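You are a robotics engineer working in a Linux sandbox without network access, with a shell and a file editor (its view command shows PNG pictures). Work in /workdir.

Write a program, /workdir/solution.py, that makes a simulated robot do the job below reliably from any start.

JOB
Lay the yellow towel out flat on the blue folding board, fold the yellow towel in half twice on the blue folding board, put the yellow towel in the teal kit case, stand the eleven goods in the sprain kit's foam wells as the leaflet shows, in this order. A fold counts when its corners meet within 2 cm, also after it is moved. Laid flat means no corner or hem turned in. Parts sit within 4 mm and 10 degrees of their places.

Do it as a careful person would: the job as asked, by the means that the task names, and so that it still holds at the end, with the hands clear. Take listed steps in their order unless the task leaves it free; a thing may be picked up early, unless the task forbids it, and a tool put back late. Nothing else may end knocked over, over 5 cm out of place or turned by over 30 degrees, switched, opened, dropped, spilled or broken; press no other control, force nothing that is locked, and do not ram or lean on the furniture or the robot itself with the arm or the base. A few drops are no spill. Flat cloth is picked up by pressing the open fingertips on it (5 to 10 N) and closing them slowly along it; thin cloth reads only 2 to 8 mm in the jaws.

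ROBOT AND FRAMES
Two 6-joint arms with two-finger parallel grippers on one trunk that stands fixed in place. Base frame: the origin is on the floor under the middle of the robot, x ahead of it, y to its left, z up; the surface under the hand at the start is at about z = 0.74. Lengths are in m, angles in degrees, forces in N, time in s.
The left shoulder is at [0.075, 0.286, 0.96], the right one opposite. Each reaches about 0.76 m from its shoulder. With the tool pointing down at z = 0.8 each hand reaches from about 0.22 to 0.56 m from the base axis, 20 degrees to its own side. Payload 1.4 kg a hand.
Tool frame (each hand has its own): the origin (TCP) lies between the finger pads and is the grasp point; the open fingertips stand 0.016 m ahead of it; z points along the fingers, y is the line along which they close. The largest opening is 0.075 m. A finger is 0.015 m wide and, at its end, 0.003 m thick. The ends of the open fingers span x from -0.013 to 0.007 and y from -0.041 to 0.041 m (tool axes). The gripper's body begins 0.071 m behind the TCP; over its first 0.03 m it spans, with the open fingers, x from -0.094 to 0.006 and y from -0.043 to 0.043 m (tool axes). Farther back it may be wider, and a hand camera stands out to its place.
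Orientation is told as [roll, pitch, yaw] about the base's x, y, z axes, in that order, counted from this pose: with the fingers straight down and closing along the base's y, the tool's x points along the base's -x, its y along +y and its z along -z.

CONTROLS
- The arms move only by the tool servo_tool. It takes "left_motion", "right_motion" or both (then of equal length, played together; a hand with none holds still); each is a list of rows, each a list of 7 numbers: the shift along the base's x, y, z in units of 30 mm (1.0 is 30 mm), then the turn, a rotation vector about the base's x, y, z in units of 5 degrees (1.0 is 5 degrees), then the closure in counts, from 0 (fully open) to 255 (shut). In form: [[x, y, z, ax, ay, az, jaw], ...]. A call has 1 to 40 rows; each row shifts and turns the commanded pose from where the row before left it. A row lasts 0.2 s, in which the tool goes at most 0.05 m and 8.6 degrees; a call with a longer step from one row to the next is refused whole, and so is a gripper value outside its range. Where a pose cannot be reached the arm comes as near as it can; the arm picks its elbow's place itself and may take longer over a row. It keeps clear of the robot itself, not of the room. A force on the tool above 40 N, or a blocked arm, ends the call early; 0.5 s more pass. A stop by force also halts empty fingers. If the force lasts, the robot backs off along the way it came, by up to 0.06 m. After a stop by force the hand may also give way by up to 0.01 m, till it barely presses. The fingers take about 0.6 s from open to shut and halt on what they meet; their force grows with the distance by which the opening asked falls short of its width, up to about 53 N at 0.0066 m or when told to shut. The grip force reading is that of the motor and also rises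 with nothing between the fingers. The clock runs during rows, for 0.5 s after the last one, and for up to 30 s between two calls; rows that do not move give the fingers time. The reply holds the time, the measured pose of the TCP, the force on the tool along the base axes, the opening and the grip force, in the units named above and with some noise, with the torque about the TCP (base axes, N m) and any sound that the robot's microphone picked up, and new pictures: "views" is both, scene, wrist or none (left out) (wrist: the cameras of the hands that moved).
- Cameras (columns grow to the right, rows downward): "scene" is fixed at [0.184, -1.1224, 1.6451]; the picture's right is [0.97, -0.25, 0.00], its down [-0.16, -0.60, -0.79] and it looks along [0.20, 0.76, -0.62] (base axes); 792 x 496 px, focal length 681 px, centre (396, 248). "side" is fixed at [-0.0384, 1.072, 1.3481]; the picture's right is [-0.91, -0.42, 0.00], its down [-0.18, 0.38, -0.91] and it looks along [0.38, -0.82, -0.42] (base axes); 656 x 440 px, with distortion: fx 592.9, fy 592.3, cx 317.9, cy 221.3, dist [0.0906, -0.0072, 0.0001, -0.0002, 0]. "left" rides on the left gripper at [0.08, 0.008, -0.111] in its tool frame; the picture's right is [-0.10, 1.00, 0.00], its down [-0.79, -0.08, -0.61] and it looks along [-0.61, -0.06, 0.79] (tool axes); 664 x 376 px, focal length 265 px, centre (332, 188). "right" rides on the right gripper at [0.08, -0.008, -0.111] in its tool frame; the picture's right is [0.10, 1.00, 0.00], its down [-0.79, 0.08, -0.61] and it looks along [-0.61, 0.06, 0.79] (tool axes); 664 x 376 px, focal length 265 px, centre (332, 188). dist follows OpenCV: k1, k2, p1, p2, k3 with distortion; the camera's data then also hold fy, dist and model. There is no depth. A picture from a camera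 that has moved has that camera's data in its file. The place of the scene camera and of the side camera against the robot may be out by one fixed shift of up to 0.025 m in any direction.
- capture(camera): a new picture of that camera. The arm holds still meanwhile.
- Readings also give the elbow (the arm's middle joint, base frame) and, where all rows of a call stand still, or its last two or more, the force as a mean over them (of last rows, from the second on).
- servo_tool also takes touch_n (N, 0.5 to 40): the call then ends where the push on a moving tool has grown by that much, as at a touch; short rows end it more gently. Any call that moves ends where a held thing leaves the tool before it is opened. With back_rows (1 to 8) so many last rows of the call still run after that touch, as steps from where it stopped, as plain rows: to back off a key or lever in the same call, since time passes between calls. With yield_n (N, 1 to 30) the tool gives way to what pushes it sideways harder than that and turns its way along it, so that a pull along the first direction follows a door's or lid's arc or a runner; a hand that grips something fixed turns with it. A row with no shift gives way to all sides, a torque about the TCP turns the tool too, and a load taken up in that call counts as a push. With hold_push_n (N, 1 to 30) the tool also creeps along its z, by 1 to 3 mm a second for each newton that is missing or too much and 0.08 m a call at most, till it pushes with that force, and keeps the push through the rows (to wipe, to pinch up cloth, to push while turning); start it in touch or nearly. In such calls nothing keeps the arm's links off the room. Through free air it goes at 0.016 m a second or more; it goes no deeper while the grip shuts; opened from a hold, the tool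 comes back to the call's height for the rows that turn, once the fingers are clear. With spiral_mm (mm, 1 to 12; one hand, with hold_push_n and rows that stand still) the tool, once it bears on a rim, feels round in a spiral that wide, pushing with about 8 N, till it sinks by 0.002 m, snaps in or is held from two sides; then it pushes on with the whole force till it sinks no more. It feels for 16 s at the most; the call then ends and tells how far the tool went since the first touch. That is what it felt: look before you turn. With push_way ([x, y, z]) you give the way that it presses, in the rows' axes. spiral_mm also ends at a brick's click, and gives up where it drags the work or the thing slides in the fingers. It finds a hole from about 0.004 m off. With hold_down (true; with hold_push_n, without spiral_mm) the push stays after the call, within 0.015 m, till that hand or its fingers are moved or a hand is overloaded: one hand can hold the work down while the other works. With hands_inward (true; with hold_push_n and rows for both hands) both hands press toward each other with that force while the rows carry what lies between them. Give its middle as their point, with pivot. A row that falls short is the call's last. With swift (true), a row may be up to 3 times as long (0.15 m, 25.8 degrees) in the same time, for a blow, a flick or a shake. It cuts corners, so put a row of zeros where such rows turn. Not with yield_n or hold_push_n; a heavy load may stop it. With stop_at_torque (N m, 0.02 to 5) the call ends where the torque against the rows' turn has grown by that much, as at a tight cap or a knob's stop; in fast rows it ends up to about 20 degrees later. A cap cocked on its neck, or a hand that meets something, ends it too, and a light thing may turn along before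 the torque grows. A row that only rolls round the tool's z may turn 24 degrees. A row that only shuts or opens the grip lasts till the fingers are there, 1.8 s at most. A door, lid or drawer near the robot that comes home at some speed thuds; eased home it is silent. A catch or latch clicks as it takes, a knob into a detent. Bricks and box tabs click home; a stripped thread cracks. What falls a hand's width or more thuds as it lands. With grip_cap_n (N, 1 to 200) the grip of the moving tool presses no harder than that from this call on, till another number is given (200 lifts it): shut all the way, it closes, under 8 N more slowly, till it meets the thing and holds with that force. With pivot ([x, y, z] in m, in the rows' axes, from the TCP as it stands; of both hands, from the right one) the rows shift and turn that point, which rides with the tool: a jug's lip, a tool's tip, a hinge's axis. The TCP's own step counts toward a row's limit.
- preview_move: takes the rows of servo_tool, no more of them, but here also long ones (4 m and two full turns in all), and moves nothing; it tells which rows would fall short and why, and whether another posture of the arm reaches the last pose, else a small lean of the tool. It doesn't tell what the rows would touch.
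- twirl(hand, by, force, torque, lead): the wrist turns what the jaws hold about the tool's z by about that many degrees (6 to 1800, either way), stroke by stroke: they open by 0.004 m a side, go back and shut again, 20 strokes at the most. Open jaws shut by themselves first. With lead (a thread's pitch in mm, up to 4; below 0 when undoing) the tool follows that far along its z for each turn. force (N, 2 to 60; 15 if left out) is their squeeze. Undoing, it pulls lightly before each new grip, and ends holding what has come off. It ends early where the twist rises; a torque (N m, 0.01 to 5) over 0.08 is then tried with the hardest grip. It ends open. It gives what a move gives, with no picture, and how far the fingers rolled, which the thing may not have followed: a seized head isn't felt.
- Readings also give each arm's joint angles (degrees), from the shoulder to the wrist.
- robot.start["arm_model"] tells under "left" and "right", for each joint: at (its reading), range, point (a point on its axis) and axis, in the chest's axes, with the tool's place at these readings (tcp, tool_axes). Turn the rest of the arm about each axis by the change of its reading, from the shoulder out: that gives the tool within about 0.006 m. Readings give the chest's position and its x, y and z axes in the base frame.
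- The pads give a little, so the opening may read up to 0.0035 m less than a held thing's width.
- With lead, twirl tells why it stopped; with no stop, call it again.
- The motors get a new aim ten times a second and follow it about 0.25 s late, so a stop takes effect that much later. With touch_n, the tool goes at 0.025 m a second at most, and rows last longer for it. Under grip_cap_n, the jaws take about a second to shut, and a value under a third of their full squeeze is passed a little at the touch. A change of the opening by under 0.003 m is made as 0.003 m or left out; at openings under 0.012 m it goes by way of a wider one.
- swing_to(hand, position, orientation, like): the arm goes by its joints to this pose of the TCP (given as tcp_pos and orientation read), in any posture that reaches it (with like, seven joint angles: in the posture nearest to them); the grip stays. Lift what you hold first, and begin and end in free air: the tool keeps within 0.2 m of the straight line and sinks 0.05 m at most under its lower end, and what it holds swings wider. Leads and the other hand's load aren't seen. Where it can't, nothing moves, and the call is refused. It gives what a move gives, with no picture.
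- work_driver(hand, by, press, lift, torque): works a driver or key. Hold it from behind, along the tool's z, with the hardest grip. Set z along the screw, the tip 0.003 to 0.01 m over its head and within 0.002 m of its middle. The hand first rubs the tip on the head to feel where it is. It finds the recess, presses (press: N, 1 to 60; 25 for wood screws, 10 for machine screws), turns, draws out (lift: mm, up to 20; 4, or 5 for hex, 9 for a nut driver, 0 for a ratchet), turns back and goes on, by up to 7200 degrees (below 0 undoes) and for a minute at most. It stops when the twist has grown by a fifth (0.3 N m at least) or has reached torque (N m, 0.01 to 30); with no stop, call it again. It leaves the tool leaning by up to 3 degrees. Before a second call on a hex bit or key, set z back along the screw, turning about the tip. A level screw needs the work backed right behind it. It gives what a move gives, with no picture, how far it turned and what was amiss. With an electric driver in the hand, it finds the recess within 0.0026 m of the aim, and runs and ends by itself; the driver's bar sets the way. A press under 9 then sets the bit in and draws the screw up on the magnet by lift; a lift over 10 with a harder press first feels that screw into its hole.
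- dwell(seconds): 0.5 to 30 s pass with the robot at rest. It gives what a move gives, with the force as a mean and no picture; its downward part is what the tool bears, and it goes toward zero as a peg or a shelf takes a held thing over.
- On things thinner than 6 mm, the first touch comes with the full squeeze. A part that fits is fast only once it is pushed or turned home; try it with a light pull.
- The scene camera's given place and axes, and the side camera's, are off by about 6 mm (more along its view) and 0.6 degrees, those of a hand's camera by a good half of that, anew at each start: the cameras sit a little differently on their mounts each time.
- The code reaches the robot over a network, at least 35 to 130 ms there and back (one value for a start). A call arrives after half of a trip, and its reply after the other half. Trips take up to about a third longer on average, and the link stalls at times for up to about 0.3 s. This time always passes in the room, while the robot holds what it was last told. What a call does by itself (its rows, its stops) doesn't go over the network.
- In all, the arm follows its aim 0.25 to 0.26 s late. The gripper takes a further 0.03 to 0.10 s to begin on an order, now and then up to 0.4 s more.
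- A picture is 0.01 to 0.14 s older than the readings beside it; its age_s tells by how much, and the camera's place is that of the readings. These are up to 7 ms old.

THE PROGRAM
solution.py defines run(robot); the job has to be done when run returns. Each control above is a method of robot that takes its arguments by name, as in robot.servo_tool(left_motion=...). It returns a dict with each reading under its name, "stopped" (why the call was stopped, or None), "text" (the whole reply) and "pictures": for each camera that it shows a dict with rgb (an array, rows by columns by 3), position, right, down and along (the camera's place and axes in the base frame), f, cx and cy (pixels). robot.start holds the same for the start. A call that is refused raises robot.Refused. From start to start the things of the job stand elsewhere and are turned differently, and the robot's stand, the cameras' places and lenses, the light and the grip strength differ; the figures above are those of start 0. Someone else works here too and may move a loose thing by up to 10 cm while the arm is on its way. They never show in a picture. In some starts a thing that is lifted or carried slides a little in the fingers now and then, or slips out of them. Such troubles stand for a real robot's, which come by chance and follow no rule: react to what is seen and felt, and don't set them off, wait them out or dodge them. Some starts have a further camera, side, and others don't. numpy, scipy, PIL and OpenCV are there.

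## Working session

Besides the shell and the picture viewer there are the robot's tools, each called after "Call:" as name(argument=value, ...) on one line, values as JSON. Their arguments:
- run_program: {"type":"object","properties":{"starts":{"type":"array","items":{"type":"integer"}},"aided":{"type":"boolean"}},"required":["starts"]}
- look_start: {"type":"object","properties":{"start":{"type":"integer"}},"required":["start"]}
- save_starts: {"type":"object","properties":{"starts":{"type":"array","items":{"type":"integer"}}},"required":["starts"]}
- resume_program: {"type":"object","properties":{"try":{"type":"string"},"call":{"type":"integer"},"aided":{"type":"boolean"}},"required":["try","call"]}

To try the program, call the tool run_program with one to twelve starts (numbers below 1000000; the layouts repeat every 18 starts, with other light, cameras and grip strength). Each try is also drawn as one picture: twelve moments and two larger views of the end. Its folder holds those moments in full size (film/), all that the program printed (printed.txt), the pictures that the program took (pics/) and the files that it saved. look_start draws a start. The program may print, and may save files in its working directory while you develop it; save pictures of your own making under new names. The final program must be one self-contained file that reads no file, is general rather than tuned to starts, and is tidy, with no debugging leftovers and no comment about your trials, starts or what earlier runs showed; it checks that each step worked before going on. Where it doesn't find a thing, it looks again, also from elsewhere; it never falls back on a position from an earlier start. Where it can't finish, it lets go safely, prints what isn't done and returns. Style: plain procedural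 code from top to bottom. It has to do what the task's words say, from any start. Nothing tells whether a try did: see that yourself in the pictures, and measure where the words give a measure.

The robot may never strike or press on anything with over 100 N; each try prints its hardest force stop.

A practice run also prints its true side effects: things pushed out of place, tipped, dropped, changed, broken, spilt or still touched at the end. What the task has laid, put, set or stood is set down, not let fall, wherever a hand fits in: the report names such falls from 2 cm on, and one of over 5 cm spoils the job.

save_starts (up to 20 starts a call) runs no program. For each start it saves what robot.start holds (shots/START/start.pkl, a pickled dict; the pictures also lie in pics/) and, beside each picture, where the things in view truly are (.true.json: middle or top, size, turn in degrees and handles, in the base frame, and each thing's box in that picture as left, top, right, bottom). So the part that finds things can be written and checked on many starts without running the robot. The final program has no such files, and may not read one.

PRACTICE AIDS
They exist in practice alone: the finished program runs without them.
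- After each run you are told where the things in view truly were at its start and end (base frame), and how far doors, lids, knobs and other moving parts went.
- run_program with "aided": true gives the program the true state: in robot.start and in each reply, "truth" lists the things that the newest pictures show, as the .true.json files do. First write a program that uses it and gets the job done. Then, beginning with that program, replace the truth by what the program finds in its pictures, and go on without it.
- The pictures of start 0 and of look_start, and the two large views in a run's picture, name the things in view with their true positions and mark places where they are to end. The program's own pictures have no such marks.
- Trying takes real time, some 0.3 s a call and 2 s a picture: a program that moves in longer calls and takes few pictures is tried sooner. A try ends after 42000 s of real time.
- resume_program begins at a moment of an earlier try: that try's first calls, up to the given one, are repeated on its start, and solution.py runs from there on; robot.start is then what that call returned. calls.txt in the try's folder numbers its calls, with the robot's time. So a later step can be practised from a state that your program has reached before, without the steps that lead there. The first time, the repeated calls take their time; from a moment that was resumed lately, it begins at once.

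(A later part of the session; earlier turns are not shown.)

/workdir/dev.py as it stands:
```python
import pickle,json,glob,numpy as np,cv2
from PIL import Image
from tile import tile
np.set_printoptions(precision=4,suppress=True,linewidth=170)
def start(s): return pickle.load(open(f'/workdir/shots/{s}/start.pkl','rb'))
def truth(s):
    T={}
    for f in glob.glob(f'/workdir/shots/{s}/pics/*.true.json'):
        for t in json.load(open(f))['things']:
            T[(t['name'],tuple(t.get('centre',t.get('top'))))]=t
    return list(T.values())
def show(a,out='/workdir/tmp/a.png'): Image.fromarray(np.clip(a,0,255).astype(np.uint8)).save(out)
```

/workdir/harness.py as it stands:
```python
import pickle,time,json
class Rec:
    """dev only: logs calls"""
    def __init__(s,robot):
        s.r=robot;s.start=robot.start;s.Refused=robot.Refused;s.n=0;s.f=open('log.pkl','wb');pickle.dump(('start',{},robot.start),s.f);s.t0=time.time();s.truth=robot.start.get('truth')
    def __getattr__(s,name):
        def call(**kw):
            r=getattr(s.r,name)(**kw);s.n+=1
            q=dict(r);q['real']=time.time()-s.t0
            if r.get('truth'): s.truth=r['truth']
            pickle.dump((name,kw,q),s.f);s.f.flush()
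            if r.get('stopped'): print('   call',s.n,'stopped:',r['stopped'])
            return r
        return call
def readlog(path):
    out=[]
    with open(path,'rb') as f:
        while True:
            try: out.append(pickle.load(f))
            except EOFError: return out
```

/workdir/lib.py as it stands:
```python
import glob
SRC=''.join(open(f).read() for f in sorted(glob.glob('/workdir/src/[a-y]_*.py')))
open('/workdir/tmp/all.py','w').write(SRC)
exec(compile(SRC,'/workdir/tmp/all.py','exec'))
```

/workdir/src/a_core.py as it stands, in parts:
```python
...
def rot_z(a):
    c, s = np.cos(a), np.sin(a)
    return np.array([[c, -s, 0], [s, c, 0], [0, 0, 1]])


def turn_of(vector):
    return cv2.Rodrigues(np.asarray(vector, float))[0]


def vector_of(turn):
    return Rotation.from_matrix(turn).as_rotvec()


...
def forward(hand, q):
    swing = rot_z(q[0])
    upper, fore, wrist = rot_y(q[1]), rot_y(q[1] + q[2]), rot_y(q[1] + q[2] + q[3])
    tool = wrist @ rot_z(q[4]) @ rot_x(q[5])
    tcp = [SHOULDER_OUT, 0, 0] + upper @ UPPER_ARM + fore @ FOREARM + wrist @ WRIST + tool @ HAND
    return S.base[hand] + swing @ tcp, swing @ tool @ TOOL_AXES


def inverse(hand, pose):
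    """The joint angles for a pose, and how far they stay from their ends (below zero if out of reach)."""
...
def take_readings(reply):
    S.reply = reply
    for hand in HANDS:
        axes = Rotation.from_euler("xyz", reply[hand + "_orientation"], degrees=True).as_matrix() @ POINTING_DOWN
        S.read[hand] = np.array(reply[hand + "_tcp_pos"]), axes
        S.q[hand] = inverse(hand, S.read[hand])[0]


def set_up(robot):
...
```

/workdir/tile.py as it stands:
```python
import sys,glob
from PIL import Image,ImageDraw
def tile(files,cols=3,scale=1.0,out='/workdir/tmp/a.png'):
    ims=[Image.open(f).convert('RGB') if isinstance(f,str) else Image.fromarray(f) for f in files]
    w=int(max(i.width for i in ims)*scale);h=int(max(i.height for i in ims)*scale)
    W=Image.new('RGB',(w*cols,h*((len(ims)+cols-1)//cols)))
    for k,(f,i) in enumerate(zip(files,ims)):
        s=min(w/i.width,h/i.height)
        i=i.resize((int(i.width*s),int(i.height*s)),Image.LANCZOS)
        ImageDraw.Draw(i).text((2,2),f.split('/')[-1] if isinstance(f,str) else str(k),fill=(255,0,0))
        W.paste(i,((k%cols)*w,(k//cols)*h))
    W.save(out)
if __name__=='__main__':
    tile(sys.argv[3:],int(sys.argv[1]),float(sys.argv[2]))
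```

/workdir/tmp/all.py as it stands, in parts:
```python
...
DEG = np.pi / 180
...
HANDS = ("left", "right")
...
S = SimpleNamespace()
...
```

View /workdir/start0/pics/000_scene.png

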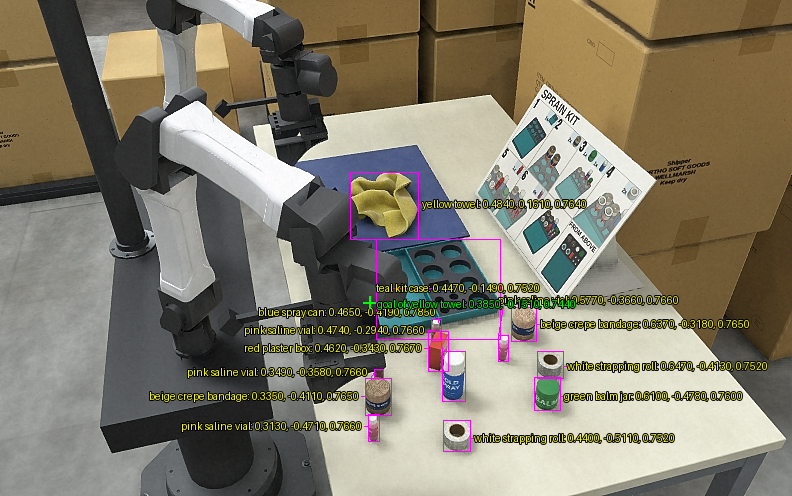

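```bash
cd /workdir && ls runs runs/003_start0 runs/003_start0/pics | head -80; cat tmp/cal2.py; python3 -c "
from dev import *
for t in truth(0): print({k:v for k,v in t.items() if k!='box'})
"
```

```text
runs:
002_start0
003_start0
003_start10
003_start3
003_start8

runs/003_start0:
calls.txt
film
film.png
log.pkl
pics
printed.txt
solution.py
state.pkl

runs/003_start0/pics:
000_left.json
000_left.png
000_right.json
000_right.png
000_scene.json
000_scene.png
000_side.json
000_side.png
002_right.json
002_right.png
005_right.json
005_right.png
007_right.json
007_right.png
009_right.json
009_right.png
012_right.json
012_right.png
014_right.json
014_right.png
016_right.json
016_right.png
019_right.json
019_right.png
021_left.json
021_left.png
023_left.json
023_left.png
026_left.json
026_left.png
028_left.json
028_left.png
030_left.json
030_left.png
033_left.json
033_left.png
035_left.json
035_left.png
037_left.json
037_left.png
038_scene.json
038_scene.png
040_left.json
040_left.png
044_left.json
044_left.png
045_scene.json
045_scene.png
047_scene.json
047_scene.png
048_side.json
048_side.png
049_left.json
049_left.png
051_scene.json
051_scene.png
054_scene.json
054_scene.png
055_left.json
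055_left.png
import sys;sys.path.insert(0,'/workdir');sys.path.insert(0,'/workdir/tmp')
from cal1 import *
p,V=pickle.load(open('tmp/cal1.pkl','rb'))
PT=np.array([[0.06,0,0],[.08,0,.96],[.08,0,1.224],[.325,0,1.284],[.399,0,1.284],[.4344,0,1.284]]);TCP=np.array([.5653,0,1.24]);RT=np.array([[0,0,1],[0,1,0],[-1,0,0.]])
Q0=np.array([0,0,90,0,90,0.])
def fk(h,q):
    s=1 if h=='left' else -1
    AX=np.array([[0,0,-s],[0,1,0],[0,1,0],[0,1,0],[0,0,s],[-s,0,0.]])
    R=np.eye(3);t=np.array([0,.3*s,0]);P=[];A=[]
    for p,a,d in zip(PT,AX,np.radians(q-Q0)):
        P.append(R@p+t);A.append(R@a);r=Ro.from_rotvec(a*d).as_matrix();t=t+R@(p-r@p);R=R@r
    return R@TCP+t,R@RT,np.array(P),np.array(A)
for h in('left','right'):
    W=[v for v in V if v['name']==h and len(v['res'])>100]
    for v in W: v['q6']=np.delete(v['q'],2)
    t,R,_,_=fk(h,W[0]['q6']);ct=R.T@(W[0]['t0']-t);cR=R.T@W[0]['R0']
    print(h,ct,cR, [np.abs(fk(h,v['q6'])[0]-v['r'][h+'_tcp_pos']).max().round(4) for v in W])
    def pose(v,x):
        t,R,P,A=fk(h,v['q6']);tau=np.array([np.cross(t-P[j],[0,0,-1])@A[j] for j in range(6)])
        t,R,_,_=fk(h,v['q6']+x[:6]+x[12:18]*tau)
        return R@Ro.from_rotvec(x[6:9],degrees=True).as_matrix()@cR,t+R@(ct+x[9:12]/1000)+x[18:21]/1000,t
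    def f(x):
        o=[]
        for v in W:
            R,t,_=pose(v,x);o+=[np.degrees(Ro.from_matrix(v['R']@R.T).as_rotvec())/.3,(v['t']-t)/.002]
        return np.r_[np.ravel(o),x/sig]
    for sig in(np.r_[[5]*6,[.5]*3,[3]*3,[1e-3]*6,[1e-3]*3],np.r_[[5]*6,[.5]*3,[3]*3,[5]*6,[1e-3]*3],np.r_[[1e-3]*6,[5]*3,[13]*3,[1e-3]*6,[10]*3]):
        r=least_squares(f,np.zeros(21),loss='soft_l1');print(r.cost,r.x.round(1))
        if sig[12]>1:
          for v,e in zip(W,r.fun[:-21].reshape(-1,6)): print((e*[.3,.3,.3,2,2,2]).round(1),((pose(v,r.x)[2]-fk(h,v['q6'])[0])*1000).round(1))
{'name': 'yellow towel', 'centre': [0.484, 0.161, 0.764], 'corners': [[0.57, 0.229, 0.75], [0.454, 0.264, 0.762], [0.468, 0.025, 0.749], [0.509, 0.034, 0.759]], 'top_z': 0.798, 'own_corners': [[0.491, 0.249, 0.749], [0.431, 0.143, 0.748], [0.468, 0.025, 0.749], [0.57, 0.229, 0.75]], 'lies_open': 0.35}
{'name': 'blue folding board', 'top': [0.455, 0.2, 0.746], 'size': [0.416, 0.376], 'yaw': -90.0}
{'name': 'teal kit case', 'top': [0.385, -0.151, 0.744], 'size': [0.212, 0.204], 'yaw': -89.0}
{'name': 'teal kit case', 'centre': [0.447, -0.149, 0.752], 'size': [0.222, 0.338, 0.024], 'yaw': -89.0, 'tilt': 0, 'foot_top_z': [0.74, 0.764]}
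{'name': 'beige crepe bandage', 'centre': [0.335, -0.411, 0.765], 'size': [0.042, 0.042, 0.05], 'yaw': -124.0, 'tilt': 0, 'foot_top_z': [0.74, 0.79]}
{'name': 'beige crepe bandage', 'centre': [0.637, -0.318, 0.765], 'size': [0.042, 0.042, 0.05], 'yaw': -33.0, 'tilt': 0, 'foot_top_z': [0.74, 0.79]}
{'name': 'blue spray can', 'centre': [0.465, -0.419, 0.785], 'size': [0.035, 0.035, 0.09], 'yaw': 43.0, 'tilt': 0, 'foot_top_z': [0.74, 0.83]}
{'name': 'green balm jar', 'centre': [0.61, -0.478, 0.76], 'size': [0.039, 0.039, 0.041], 'yaw': 62.0, 'tilt': 0, 'foot_top_z': [0.74, 0.781]}
{'name': 'white strapping roll', 'centre': [0.647, -0.413, 0.752], 'size': [0.042, 0.042, 0.025], 'yaw': 93.0, 'tilt': 0, 'foot_top_z': [0.74, 0.765]}
{'name': 'white strapping roll', 'centre': [0.44, -0.511, 0.752], 'size': [0.042, 0.042, 0.025], 'yaw': 53.0, 'tilt': 0, 'foot_top_z': [0.74, 0.765]}
{'name': 'red plaster box', 'centre': [0.462, -0.343, 0.767], 'size': [0.022, 0.04, 0.055], 'yaw': -37.0, 'tilt': 0, 'foot_top_z': [0.74, 0.795]}
{'name': 'pink saline vial', 'centre': [0.474, -0.294, 0.766], 'size': [0.016, 0.016, 0.052], 'yaw': -7.0, 'tilt': 0, 'foot_top_z': [0.74, 0.792]}
{'name': 'pink saline vial', 'centre': [0.349, -0.358, 0.766], 'size': [0.016, 0.016, 0.052], 'yaw': -178.0, 'tilt': 0, 'foot_top_z': [0.74, 0.792]}
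{'name': 'pink saline vial', 'centre': [0.577, -0.366, 0.766], 'size': [0.016, 0.016, 0.052], 'yaw': 151.0, 'tilt': 0, 'foot_top_z': [0.74, 0.792]}
{'name': 'pink saline vial', 'centre': [0.313, -0.471, 0.766], 'size': [0.016, 0.016, 0.052], 'yaw': 5.0, 'tilt': 0, 'foot_top_z': [0.74, 0.792]}
```

```bash
cd /workdir && cat > tmp/fr1.py <<'EOF'
import sys;sys.path.insert(0,'/workdir')
from lib import *
from harness import *
np.set_printoptions(precision=2,suppress=True,linewidth=200)
class R: pass
for s in (0,3):
    log=readlog(f'/workdir/runs/003_start{s}/log.pkl')
    r=R();r.start=log[0][2];set_up(r)
    cmd={h:S.read[h] for h in HANDS}
    for n,(name,kw,rep) in enumerate(log):
        if name!='servo_tool': continue
        q0=dict(S.q);take_readings(rep)
        for h in HANDS:
            if h+'_motion' in kw:
                qs=[inverse(h,cmd[h])[0]]
                for row in np.array(kw[h+'_motion']):
                    cmd[h]=(cmd[h][0]+row[:3]*.03,turn_of(row[3:6]*5*DEG)@cmd[h][1]);qs.append(inverse(h,cmd[h])[0])
                print(s,n,h[0],len(qs)-1,'dq',((qs[-1]-q0[h])/DEG).round(0),'err',(S.q[h]-qs[-1])/DEG,'mm',((S.read[h][0]-cmd[h][0])*1000).round(0),np.array(rep[h+'_force']),rep['clock'], [k for k in kw if 'motion' not in k])
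EOF
python3 tmp/fr1.py
```

```text
0 1 r 8 dq [ 55.   8. -19.  10.   0.  19.] err [ 0.11 -0.97  0.96 -0.99  0.83 -0.99] mm [-0.  2.  0.] [-5.5 -1.7 -2.5] 3.6 []
0 3 r 5 dq [  4.  34. -35.  -8.  -2.  19.] err [-0.44 -1.6   1.17  1.32  1.22 -1.53] mm [-8. -4.  7.] [-6.8 -2.4 -2.2] 5.4 []
0 5 r 4 dq [  3.  12.  -5. -12. -12.  32.] err [-0.39 -1.26  0.93  2.22  1.63 -2.45] mm [-11.  -4.   6.] [-9.3 -3.4 -2.1] 7.0 []
0 7 r 7 dq [ -4. -16.  42. -58.  18. -34.] err [ 0.44  2.38 -1.22  3.14 -1.8   2.  ] mm [-10.  -2. -22.] [ 7.5  2.4 -1.7] 9.2 []
0 9 r 7 dq [ -7.  12. -48.  74.   1. -46.] err [ 0.41 -1.46  0.64 -3.03 -0.4   2.14] mm [10.  5.  8.] [-6.1 -0.6 -1.7] 11.3 []
0 11 r 7 dq [ 21.  -3.  13. -17. -10.  65.] err [-0.18 -0.06 -1.5   2.22  1.83 -3.08] mm [-4. -0.  7.] [2.4 1.6 1.8] 13.5 []
0 13 r 5 dq [-11.   3.   2.   9.  -1.  25.] err [ 0.19 -1.43 -1.39 -1.09 -0.15 -1.85] mm [12.  4. 15.] [ 0.1 -0.2  1.8] 15.3 []
0 15 r 8 dq [ -5. -62.  47.   7.   4. -54.] err [ 0.42  0.7  -1.27 -0.85 -1.03  2.23] mm [8. 2. 3.] [1.5 2.9 3.7] 17.7 []
0 17 l 5 dq [ 21.  12. -25.   8.   0.  42.] err [-0.15 -1.4   1.52 -1.61 -0.14 -2.64] mm [-1. -3.  2.] [-6.1  2.7 -3.3] 19.5 []
0 19 l 5 dq [17. -3.  9.  2. -2. 51.] err [-0.19  1.83 -0.88 -0.8   1.03 -2.89] mm [ 6. -0. -7.] [ 6.5 -1.3  0.9] 21.4 []
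0 21 l 11 dq [-17.  25. -27.  -6.  13. -92.] err [ 0.35 -1.    0.75  1.42 -1.39  2.8 ] mm [-9.  4.  5.] [-8.1  3.5 -2.2] 24.4 []
0 23 l 10 dq [-16.  15.  -7. -46. -10.  43.] err [ 0.18 -1.88  1.86  1.8   0.98 -1.85] mm [-6.  9.  4.] [-8.1  5.4  0.6] 27.2 []
0 25 l 5 dq [ -7.   8.  -9.   2.  29. -23.] err [ 0.25 -1.88  1.86 -1.6  -2.17  2.05] mm [ 1. -3. 10.] [-7.3  9.  -0.2] 28.9 []
0 27 l 10 dq [  9. -38.  53.  30. -26.  50.] err [-0.23  1.75 -1.04 -1.21  1.43 -1.75] mm [ 7. -3. -7.] [ 4.2 -3.8 -0.5] 31.7 []
0 29 l 6 dq [ 28.  27. -51.  21. -23.  49.] err [ 0.14 -0.61 -0.44 -0.81  1.92 -2.6 ] mm [5. 6. 6.] [-6.7  2.2 -1.2] 33.6 []
0 31 l 9 dq [ -9. -57.  42.  -1.  16. -69.] err [ 0.44  0.59 -0.37 -1.03 -1.34  2.46] mm [ 6. -2. -0.] [1.6 0.9 2. ] 36.4 []
0 34 l 9 dq [-15.  58. -32. -12.   5.  -6.] err [ 0.32 -1.3   2.12  1.19 -1.14  1.24] mm [-10.   7.   2.] [-8.3  4.3 -2.2] 39.1 []
0 36 l 5 dq [  0.   7.   2. -13.   1.  -0.] err [-0.03 -1.48 -0.92  1.72 -0.56  0.42] mm [ 1. -2. 16.] [ 1.1 -0.7  1.5] 40.8 []
0 37 l 14 dq [ 0.  1.  1. -2.  1. -0.] err [ 0.06  1.56 -2.06 -1.27  0.25  0.41] mm [10. -4. -5.] [-7.6  5.6  9. ] 45.2 ['hold_push_n']
0 40 l 18 dq [ 26. -49.   3.  27.  -2.   1.] err [ -0.63  -2.23  15.07 -11.76   0.9   -0.32] mm [ 11.  -3. -49.] [ 0.5 -0.9 -2.4] 49.7 []
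0 44 l 20 dq [-29.  49. -27.   4.  -1.  -0.] err [ 0.43  1.9   2.83 -3.57  0.01  0.2 ] mm [  0.   4. -28.] [-7.7  5.9  0.2] 54.6 []
0 46 l 2 dq [-0. -2. -3.  4. -0. -0.] err [ 0.42  1.69  3.11 -4.44  0.01  0.2 ] mm [  3.   3. -28.] [-5.4  2.9  0.6] 56.0 []
0 47 l 11 dq [ 19. -40.  17.  19.   0.  -0.] err [ -0.51   0.59   9.09 -10.32  -0.13  -0.63] mm [ 13.  -8. -43.] [ 2.9 -1.6 -0.6] 58.8 []
3 1 r 4 dq [ 12.  11. -22.   9.   2. -11.] err [-0.24 -1.51  1.43 -1.99 -1.02  1.46] mm [ 2. -3.  1.] [-4.7 -0.5 -1.9] 2.2 []
3 3 r 7 dq [ 33.  38. -39.   4.   1.  15.] err [-0.09 -1.59  1.45 -1.58 -0.84 -1.32] mm [ 5. -1.  5.] [-6.8 -5.  -1.8] 4.4 []
3 5 r 6 dq [ -0.  -6.  25. -30.  -9.  35.] err [ 0.29  2.38 -0.69  2.43  1.43 -2.03] mm [-13.  -5. -17.] [ 6.3  5.9 -0.9] 6.3 []
3 7 r 7 dq [ -7. -16.  34. -54.  18. -34.] err [ 0.42  2.04 -0.96  1.94 -1.42  1.39] mm [ -4.  -2. -17.] [ 4.   4.6 -1.4] 8.6 []
3 9 r 8 dq [  1.   3. -27.  67.  -6. -44.] err [-0.59 -1.86  1.78 -3.31  1.38  1.82] mm [4. 5. 3.] [-5.  -4.5 -1.8] 10.9 []
3 11 r 7 dq [ 17.  24. -40.   5.  -9.  63.] err [-0.09 -0.3  -1.25 -0.19  1.14 -1.35] mm [2. 5. 9.] [-1.6 -4.7 -0.7] 13.2 []
3 13 r 5 dq [-8. -9. 30. -1.  3. 22.] err [ 0.32  2.21 -0.71  1.38 -1.45 -1.3 ] mm [ -3.  -7. -12.] [ 6.4  5.3 -0.9] 14.9 []
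3 15 r 9 dq [-35. -52.  21.  16.   9. -54.] err [ 0.47  0.7  -0.59 -1.5  -1.64  2.28] mm [ 9.  1. -0.] [2.8 1.9 2.7] 17.4 []
3 17 l 2 dq [  8.   2. -10.   9.   0.   6.] err [-0.13 -1.1   1.19 -2.33  0.04 -1.19] mm [ 4. -1. -2.] [-4.1 -0.2 -2.4] 18.5 []
3 19 l 4 dq [22.  6. -2. -0.  2. 45.] err [-0.61 -0.59  1.03  1.09 -0.93 -3.46] mm [ -7. -11.  -1.] [-4.  -2.2 -3.2] 20.0 []
3 21 l 9 dq [-23.  20.  -9. -14.   1. -82.] err [ 0.27 -1.09  0.94  1.53 -0.85  2.97] mm [-11.   1.   4.] [-5.8  0.3 -0.8] 22.5 []
3 23 l 10 dq [-31.  14. -14. -14.  -1.  37.] err [-0.05 -1.45  1.27  1.5   0.29 -1.91] mm [-9.  5.  5.] [-5.2  3.5  0. ] 25.2 []
3 25 l 6 dq [ -7. -12.  31. -38.  22. -30.] err [ 0.29  1.75 -0.67  2.67 -1.97  2.08] mm [-10.   5. -14.] [ 3.5 -3.2 -1.8] 27.1 []
3 27 l 7 dq [ 21. -33.  21.  33. -22.  53.] err [-0.25  1.55 -1.38 -1.89  1.83 -2.44] mm [14. -2. -0.] [ 2.7 -0.7 -0.2] 29.2 []
3 29 l 6 dq [ 21.  37. -40.  12.  -0.  46.] err [-0.02 -1.14  1.5  -2.15  0.   -2.34] mm [ 1. -1.  1.] [-5.8  1.  -0.6] 31.1 []
3 31 l 11 dq [ 14. -54.   6.  23.  -2. -60.] err [-0.42  0.13 -0.83 -1.59  1.16  1.71] mm [7. 5. 5.] [ 1.6 -0.6  1.5] 34.1 []
3 34 l 9 dq [-34.  55.   4. -31.   0.  -8.] err [ 0.19 -0.6  -0.92  1.57 -0.46  0.95] mm [1. 0. 8.] [0.5 0.1 1.6] 36.8 []
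3 36 l 5 dq [ -0.   7.   6. -16.   2.   1.] err [ 0.16 -1.16 -0.96  2.08 -1.22 -0.52] mm [ 1. -3. 11.] [-0.1  0.4  2. ] 38.5 []
3 37 l 14 dq [-0.  1.  1. -2.  1.  1.] err [ 0.22 -0.66 -0.77  0.68  1.4  -0.06] mm [6. 4. 6.] [ 0.   0.  10.6] 43.1 ['hold_push_n']
3 40 l 18 dq [ 37. -39. -29.  44.  -4.   2.] err [ 0.08 -0.51  5.4  -4.91  1.    0.05] mm [  6.   6. -19.] [-1.  -0.7 -2.9] 47.4 []
3 44 l 21 dq [-45.  32.  29. -37.   0.  -1.] err [ 0.59 -0.11  2.13 -0.63 -0.86 -0.18] mm [-10.   6.  -6.] [-4.8  1.4  1.4] 52.5 []
3 46 l 2 dq [-1.  0. -2.  1.  1.  0.] err [ 0.67 -0.12  2.02 -0.61 -0.96 -0.21] mm [-9.  6. -5.] [-0.1  0.5 -0.1] 54.2 []
3 47 l 12 dq [ 35. -27. -16.  41.   3.  -0.] err [ 0.15  1.03  3.72 -4.48 -0.69 -0.39] mm [  5.  -1. -21.] [-0.1  0.1 -2.4] 57.1 []
```

```bash
cd /workdir && cat > tmp/fr2.py <<'EOF'
import sys;sys.path.insert(0,'/workdir')
from lib import *
from harness import *
np.set_printoptions(precision=2,suppress=True,linewidth=200)
import matplotlib;matplotlib.use('Agg');import matplotlib.pyplot as plt
class R: pass
def jac(h,q):
    p,Rm=forward(h,q);J=np.zeros((6,6))
    for j in range(6):
        p2,R2=forward(h,q+1e-6*(np.arange(6)==j));J[:3,j]=(p2-p)/1e-6;J[3:,j]=vector_of(R2@Rm.T)/1e-6
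    return J
fig,ax=plt.subplots(2,3,figsize=(12,7));ax=ax.ravel()
for s in (0,3,8,10):
    log=readlog(f'/workdir/runs/003_start{s}/log.pkl')
    r=R();r.start=log[0][2];set_up(r)
    cmd={h:S.read[h] for h in HANDS};D=[]
    for n,(name,kw,rep) in enumerate(log):
        if name!='servo_tool': continue
        if 'hold_push_n' in kw: print(rep['text']);break
        q0=dict(S.q);take_readings(rep)
        for h in HANDS:
            if h+'_motion' in kw:
                for row in np.array(kw[h+'_motion']):
                    cmd[h]=(cmd[h][0]+row[:3]*.03,turn_of(row[3:6]*5*DEG)@cmd[h][1])
                qc=inverse(h,cmd[h])[0]
                tau=jac(h,S.q[h]).T@np.r_[rep[h+'_force'],rep[h+'_moment']]
                D.append(np.r_[(S.q[h]-qc)/DEG,tau,h=='left'])
    D=np.array(D)
    for j in range(6):
        for l,m in((0,'o'),(1,'x')): ax[j].plot(D[D[:,-1]==l,j],D[D[:,-1]==l,6+j],m,color=f'C{[0,3,8,10].index(s)}')
        ax[j].grid(True)
    print(s,[np.polyfit(D[:,j]*DEG,D[:,6+j],1).round(2) for j in range(6)])
plt.tight_layout();plt.savefig('tmp/a.png',dpi=80)
EOF
python3 tmp/fr2.py
```

```text
Traceback (most recent call last):
  File "/workdir/tmp/fr2.py", line 5, in <module>
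    import matplotlib;matplotlib.use('Agg');import matplotlib.pyplot as plt
    ^^^^^^^^^^^^^^^^^
ModuleNotFoundError: No module named 'matplotlib'
```

View /workdir/tmp/a.png

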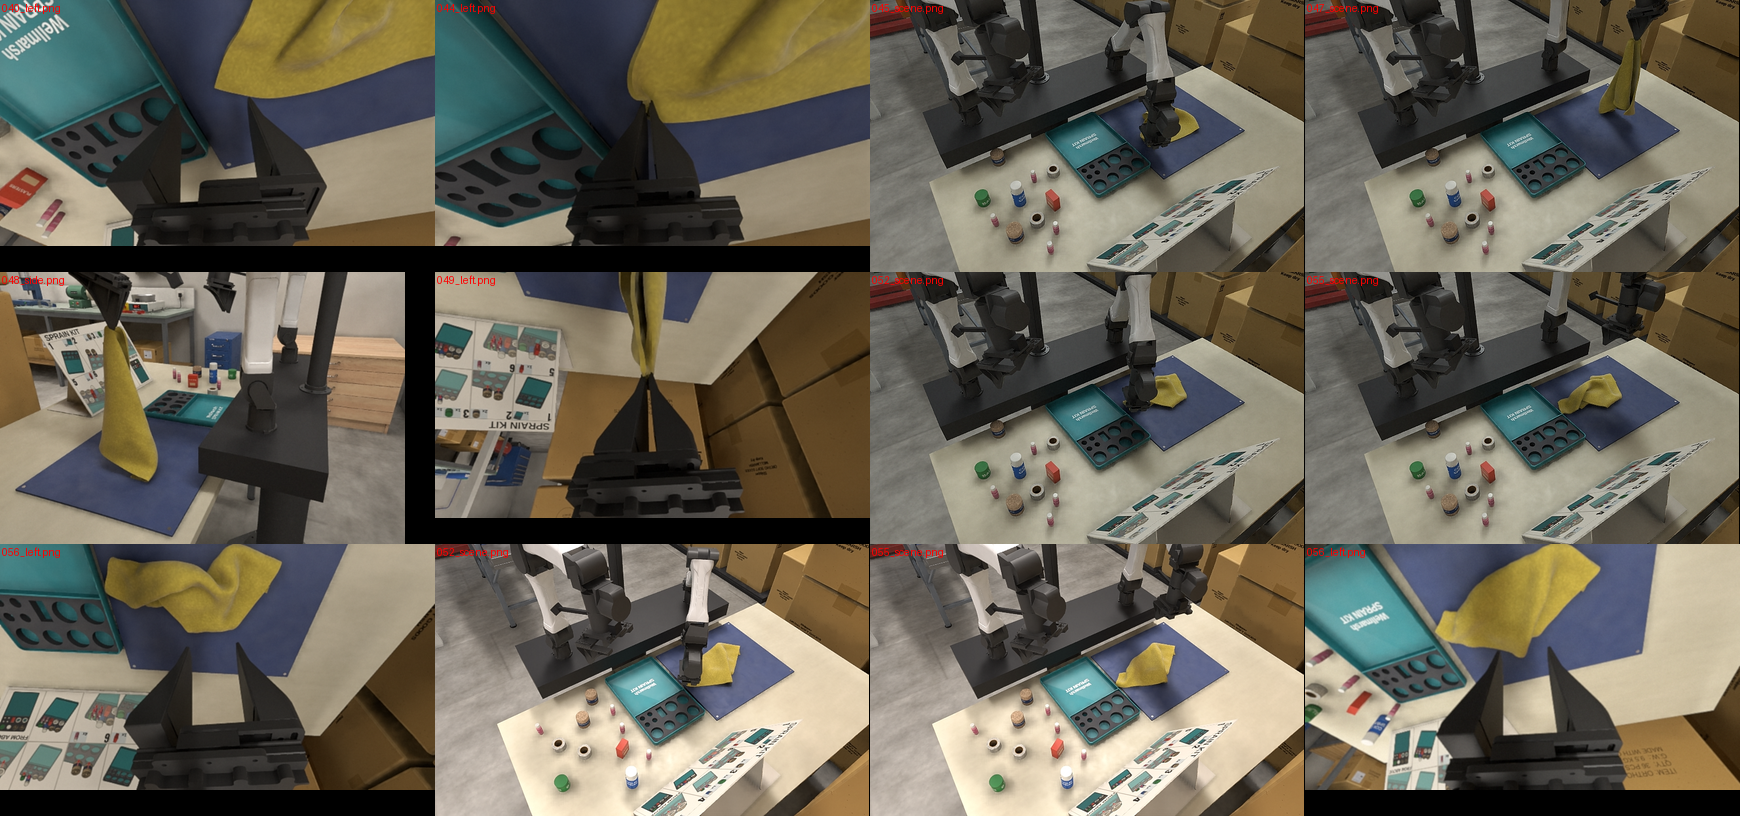

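```bash
cd /workdir && cat >> dev.py <<'EOF'
COL=[(220,0,0),(0,150,0),(0,0,230),(200,130,0),(160,0,160),(0,160,160),(0,0,0),(120,120,120)]*3
def plot(series,w=380,h=260,title='',line=False,equal=False):
    P=np.vstack([np.c_[x,y] for x,y in series]);lo,hi=P.min(0),P.max(0);m=(hi-lo)*.06+1e-9;lo=lo-m;hi=hi+m
    if equal:
        sc=max((hi-lo)/[w,h]);c=(hi+lo)/2;lo=c-sc*np.array([w,h])/2;hi=c+sc*np.array([w,h])/2
    im=np.full((h,w,3),255,np.uint8);f=lambda x,y:(int((x-lo[0])/(hi[0]-lo[0])*w),int(h-(y-lo[1])/(hi[1]-lo[1])*h))
    for a in(0,1):
        st=10**np.floor(np.log10((hi[a]-lo[a])/2.5));st*=1 if (hi[a]-lo[a])/st<7 else 2 if (hi[a]-lo[a])/st<14 else 5
        for t in np.arange(np.ceil(lo[a]/st)*st,hi[a],st):
            p,q=(f(t,lo[1]),f(t,hi[1])) if a==0 else (f(lo[0],t),f(hi[0],t))
            cv2.line(im,p,q,(225,225,225) if abs(t)>1e-9 else (170,170,170),1);cv2.putText(im,'%.4g'%round(t,8),(p[0]+1,p[1]-2),0,.33,(0,0,0))
    for k,(x,y) in enumerate(series):
        pts=[f(a,b) for a,b in zip(x,y)]
        for p in pts: cv2.circle(im,p,2,COL[k],-1)
        if line: cv2.polylines(im,[np.array(pts)],False,COL[k])
    cv2.putText(im,title,(40,12),0,.45,(0,0,0));cv2.rectangle(im,(0,0),(w-1,h-1),(0,0,0));return im
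EOF
sed -i '/matplotlib/d;/^fig,ax/d;/ax\[j\]/d;/plt\./d;/for j in range(6):$/{x;s/^/x/;/xx/{x;d};x}' tmp/fr2.py
cat > tmp/fr2.py <<'EOF'
import sys;sys.path.insert(0,'/workdir')
from lib import *
from harness import *
from dev import plot,tile
np.set_printoptions(precision=2,suppress=True,linewidth=200)
class R: pass
def jac(h,q):
    p,Rm=forward(h,q);J=np.zeros((6,6))
    for j in range(6):
        p2,R2=forward(h,q+1e-6*(np.arange(6)==j));J[:3,j]=(p2-p)/1e-6;J[3:,j]=vector_of(R2@Rm.T)/1e-6
    return J
A=[]
for s in (0,3,8,10):
    log=readlog(f'/workdir/runs/003_start{s}/log.pkl')
    r=R();r.start=log[0][2];set_up(r)
    cmd={h:S.read[h] for h in HANDS};D=[]
    for n,(name,kw,rep) in enumerate(log):
        if name!='servo_tool': continue
        if 'hold_push_n' in kw:
            if s==0: print(rep['text'])
            break
        q0=dict(S.q);take_readings(rep)
        for h in HANDS:
            if h+'_motion' in kw:
                for row in np.array(kw[h+'_motion']):
                    cmd[h]=(cmd[h][0]+row[:3]*.03,turn_of(row[3:6]*5*DEG)@cmd[h][1])
                qc=inverse(h,cmd[h])[0]
                tau=jac(h,S.q[h]).T@np.r_[rep[h+'_force'],rep[h+'_moment']]
                D.append(np.r_[(S.q[h]-qc)/DEG,tau,h=='left'])
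    D=np.array(D);A+=[D[D[:,-1]==0],D[D[:,-1]==1]]
    print(s,[np.polyfit(D[:,j]*DEG,D[:,6+j],1).round(2) for j in range(6)])
tile([plot([(D[:,j],D[:,6+j]) for D in A],title=f'J{j+1}') for j in range(6)],3)
EOF
python3 tmp/fr2.py
```

```text
clock: 45.2
left_tcp_pos: [0.4916, 0.036, 0.7614]
left_orientation: [1.1, -9.4, -31.2]
left_force: [-7.6, 5.6, 9.0]
left_mean force: [-3.61, 2.58, 4.21]
left_moment: [0.0, -0.03, -0.09]
left_gripper_width: 0.0034
left_finger_force: 53.0
left_joint angles: [31.8, 67.7, 0.0, 48.6, 54.4, 91.2, 0.6]
left_elbow: [0.2852, 0.1611, 1.0599]
right_tcp_pos: [0.2762, -0.2617, 1.0342]
right_orientation: [-2.6, -7.6, 34.4]
right_force: [2.2, 0.2, 1.6]
right_mean force: [2.1, 1.18, 1.36]
right_moment: [-0.03, -0.05, -0.06]
right_gripper_width: 0.075
right_finger_force: 0.1
right_joint angles: [13.9, -8.5, 0.0, 99.3, 81.3, 89.7, -20.4]
right_elbow: [0.0411, -0.3051, 1.221]
left joints allow a turn about the tool's z of: [120.0, -120.0]
chest position: [-0.0002, -0.0002, 0.9601]
chest axes: [[1.0, 0.0, 0.0002], [0.0, 1.0, 0.0], [-0.0002, 0.0, 1.0]]
0 [array([24.72,  0.02]), array([-22.72,   0.23]), array([74.27,  0.49]), array([1.35, 0.69]), array([-2.02,  0.05]), array([3.14, 0.05])]
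3 [array([4.8, 0. ]), array([-13.61,   0.17]), array([64.73,  0.2 ]), array([-14.55,   0.23]), array([ 2.2 , -0.03]), array([2.45, 0.02])]
8 [array([-0.56,  0.02]), array([-6.21, -0.05]), array([50.09, -0.1 ]), array([-8.95,  0.26]), array([-0.4 ,  0.03]), array([0.36, 0.03])]
10 [array([13.11, -0.05]), array([-16.44,   0.12]), array([30.26, -0.11]), array([-9.02,  0.53]), array([ 0.74, -0.03]), array([ 3.64, -0.03])]
```

View /workdir/tmp/a.png

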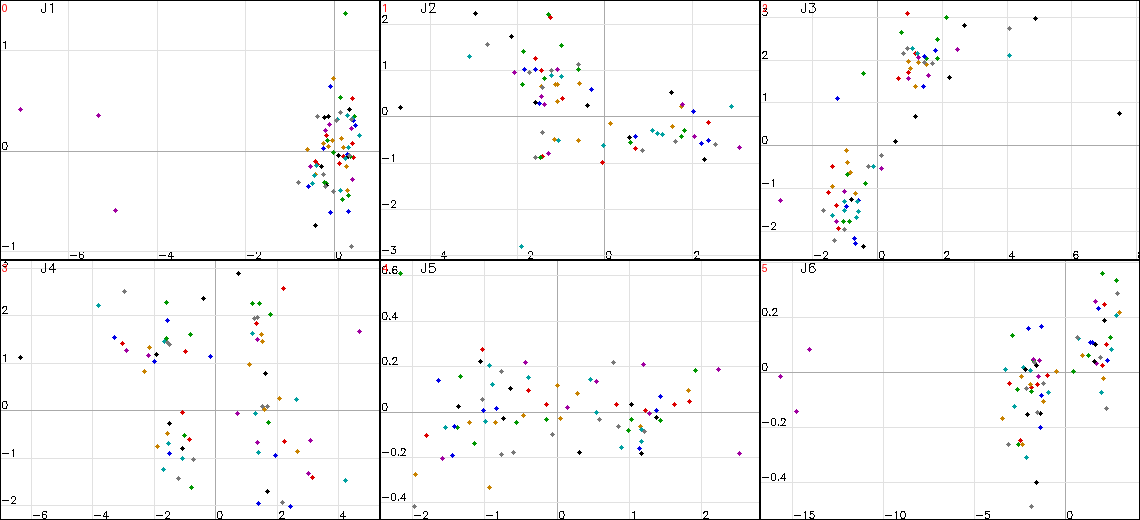

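```bash
cd /workdir && grep -c . runs/002_start0/calls.txt; grep -i -m3 preview runs/002_start0/calls.txt runs/002_start0/printed.txt; sed -n 1,12p runs/003_start8/calls.txt | cut -c1-260; cat > tmp/fr3.py <<'EOF'
import sys;sys.path.insert(0,'/workdir')
from lib import *
from harness import *
from dev import plot,tile
np.set_printoptions(precision=2,suppress=True,linewidth=200)
class R: pass
def jac(h,q):
    p,Rm=forward(h,q);J=np.zeros((6,6))
    for j in range(6):
        p2,R2=forward(h,q+1e-6*(np.arange(6)==j));J[:3,j]=(p2-p)/1e-6;J[3:,j]=vector_of(R2@Rm.T)/1e-6
    return J
for s in (0,3,10):
    log=readlog(f'/workdir/runs/003_start{s}/log.pkl')
    r=R();r.start=log[0][2];set_up(r)
    cmd={h:S.read[h] for h in HANDS};D=[]
    for n,(name,kw,rep) in enumerate(log):
        if name!='servo_tool': continue
        if 'hold_push_n' in kw: break
        q0=dict(S.q);take_readings(rep)
        for h in HANDS:
            if h+'_motion' in kw:
                for row in np.array(kw[h+'_motion']):
                    cmd[h]=(cmd[h][0]+row[:3]*.03,turn_of(row[3:6]*5*DEG)@cmd[h][1])
                qc=inverse(h,cmd[h])[0]
                if np.abs(S.q[h]-qc).max()<4*DEG: D.append((S.q[h]-qc,jac(h,S.q[h]),np.r_[rep[h+'_force'],rep[h+'_moment']]))
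    def f(p):
        o=[]
        for dq,J,w in D:
            W=np.diag([1,1,1,p[6],p[6],p[6]]);A=J.T@W
            x=W@np.linalg.solve(A.T@A+p[7]**2*np.eye(6),A.T@(p[:6]*dq));o.append((x-w)/[.5,.5,.5,.02,.02,.02])
        return np.ravel(o)
    r=least_squares(f,[80,80,80,10,10,10,1,.05],loss='soft_l1');print(s,len(D),r.x,r.fun.reshape(-1,6).std(0))
EOF
python3 tmp/fr3.py
```

```text
31
runs/002_start0/calls.txt:9 7.3 s preview_move
1 2.8 s servo_tool
2 2.9 s capture
3 4.3 s servo_tool
4 4.4 s capture
5 6.3 s servo_tool
6 6.4 s capture
7 8.4 s servo_tool
8 8.5 s capture
9 10.8 s servo_tool
10 10.8 s capture
11 12.7 s servo_tool
12 12.8 s capture
0 18 [ 66.64  17.36  71.62 -35.13   2.04   3.1    0.    79.45] [10.94  6.39  3.89  2.39  4.41  3.13]
3 18 [ 21.63  40.13 189.32  14.81  31.34  17.23  -0.09  -0.25] [4.68 4.95 2.32 2.14 3.4  1.73]
10 15 [ 55.81  56.4   94.88  24.3  -62.03 -84.96  -0.    30.33] [10.93  6.    4.21  3.29  4.88  3.3 ]
```

```bash
cd /workdir && python3 - <<'EOF'
import pickle
L=pickle.load(open('runs/002_start0/log.pkl','rb'))
for e in L:
    s=str(e[0])
    if 'preview' in s: print(e[0],e[1]);print({k:v for k,v in e[-1].items() if k!='pictures'})
EOF
cat > tmp/fr4.py <<'EOF'
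exec(open('/workdir/tmp/fr3.py').read().split('for s in (0')[0])
for s in (0,):
    log=readlog(f'/workdir/runs/003_start{s}/log.pkl')
    r=R();r.start=log[0][2];set_up(r)
    cmd={h:S.read[h] for h in HANDS};D=[]
    for n,(name,kw,rep) in enumerate(log):
        if name!='servo_tool': continue
        if 'hold_push_n' in kw: break
        q0=dict(S.q);take_readings(rep)
        for h in HANDS:
            if h+'_motion' in kw:
                for row in np.array(kw[h+'_motion']):
                    cmd[h]=(cmd[h][0]+row[:3]*.03,turn_of(row[3:6]*5*DEG)@cmd[h][1])
                qc=inverse(h,cmd[h])[0]
                Rz=rot_z(S.q[h][0]);J=jac(h,S.q[h]);dq=S.q[h]-qc
                print(dq/DEG,Rz.T@rep[h+'_force'],Rz.T@rep[h+'_moment'],'|',np.r_[Rz.T@np.linalg.solve(J.T,dq*[80,80,80,10,10,10])[:3],Rz.T@np.linalg.solve(J.T,dq*[80,80,80,10,10,10])[3:]],'|',Rz.T@np.linalg.solve(J[:3,:3].T,dq[:3]*80))
EOF
python3 tmp/fr4.py
```

```text
[ 0.11 -0.97  0.96 -0.99  0.83 -0.99] [-5.74 -0.44 -2.5 ] [ 0.07 -0.05  0.09] | [-12.28  -0.01  -7.32   0.04  -2.85   0.32] | [-9.66  0.96  3.44]
[-0.44 -1.6   1.17  1.32  1.22 -1.53] [-7.2  -0.34 -2.2 ] [0.05 0.1  0.07] | [-31.04  -1.89  -9.56   0.46  -7.25   0.35] | [-14.69  -1.23   6.17]
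[-0.39 -1.26  0.93  2.22  1.63 -2.45] [-9.9  -0.11 -2.1 ] [0.04 0.14 0.05] | [-27.52  -2.62  -3.9    0.54  -6.35   1.13] | [-11.92  -0.78   6.11]
[ 0.44  2.38 -1.22  3.14 -1.8   2.  ] [ 7.87  0.22 -1.7 ] [-0.02  0.09 -0.1 ] | [24.14  1.97 -2.41 -0.43  5.47 -0.21] | [ 16.12   1.43 -10.71]
[ 0.41 -1.46  0.64 -3.03 -0.4   2.14] [-6.12  0.42 -1.7 ] [ 0.01 -0.07 -0.03] | [-35.72   2.7  -11.9   -0.65  -9.18  -0.17] | [-11.19   1.56   5.65]
[-0.18 -0.06 -1.5   2.22  1.83 -3.08] [2.88 0.19 1.8 ] [-0.    0.06  0.07] | [25.14 -1.57 10.5   0.47  6.55  0.58] | [10.36 -0.46 -1.44]
[ 0.19 -1.43 -1.39 -1.09 -0.15 -1.85] [ 0.03 -0.22  1.8 ] [ 0.04 -0.1   0.05] | [ 8.49 -0.07  6.72 -0.12  1.59  0.44] | [4.59 0.79 3.76]
[ 0.42  0.7  -1.27 -0.85 -1.03  2.23] [2.16 2.45 3.7 ] [-0.08 -0.1  -0.05] | [ 9.24  4.16  8.88 -0.7   2.06 -0.48] | [10.65  1.93 -0.79]
[-0.15 -1.4   1.52 -1.61 -0.14 -2.64] [-6.67  0.16 -3.3 ] [-0.08 -0.07  0.08] | [-23.85  -1.79 -14.03   0.15  -5.91   0.56] | [-15.28  -0.39   3.88]
[-0.19  1.83 -0.88 -0.8   1.03 -2.89] [ 6.6  -0.62  0.9 ] [ 0.05 -0.07  0.05] | [18.12 -1.88  5.14  0.38  4.02  0.83] | [12.3   0.12 -7.44]
[ 0.35 -1.    0.75  1.42 -1.39  2.8 ] [-8.82  0.05 -2.2 ] [-0.07  0.12 -0.05] | [-19.51   2.55  -4.73  -0.63  -4.49  -0.63] | [-9.19  1.12  4.23]
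[ 0.18 -1.88  1.86  1.8   0.98 -1.85] [-9.69 -0.88  0.6 ] [0.03 0.06 0.09] | [-52.97  -0.18  -5.62  -0.05 -11.54   0.45] | [-25.84   0.47   8.72]
[ 0.25 -1.88  1.86 -1.6  -2.17  2.05] [-11.54   1.11  -0.2 ] [ 0.01 -0.03 -0.04] | [-73.74   4.8   -7.74   1.38 -15.87  -7.15] | [-29.44  -2.2    9.65]
[-0.23  1.75 -1.04 -1.21  1.43 -1.75] [ 5.64 -0.56 -0.5 ] [ 0.06 -0.07  0.03] | [17.15 -1.69 -0.54  0.56  3.88  0.72] | [ 10.8   -0.12 -10.48]
[ 0.14 -0.61 -0.44 -0.81  1.92 -2.6 ] [-6.95  1.22 -1.2 ] [-0.04 -0.09  0.02] | [ 1.73 -0.58  2.09  0.44  0.28  0.47] | [0.97 0.39 1.64]
[ 0.44  0.59 -0.37 -1.03 -1.34  2.46] [1.27 1.33 2.  ] [-0.03 -0.14 -0.07] | [ 5.2   3.89  3.64 -0.71  1.22 -0.6 ] | [ 5.05  1.91 -0.75]
[ 0.32 -1.3   2.12  1.19 -1.14  1.24] [-9.32 -0.74 -2.2 ] [-0.01  0.08 -0.09] | [-47.61   1.35  -7.6   -0.41 -11.11  -0.19] | [-19.41   0.95   9.41]
[-0.03 -1.48 -0.92  1.72 -0.56  0.42] [ 1.3  -0.01  1.5 ] [-0.04  0.07 -0.01] | [ 4.58  0.08  5.5  -0.11  1.37 -0.08] | [ 1.2  -0.08  3.89]Traceback (most recent call last):
  File "<stdin>", line 4, in <module>
KeyError: 0
```

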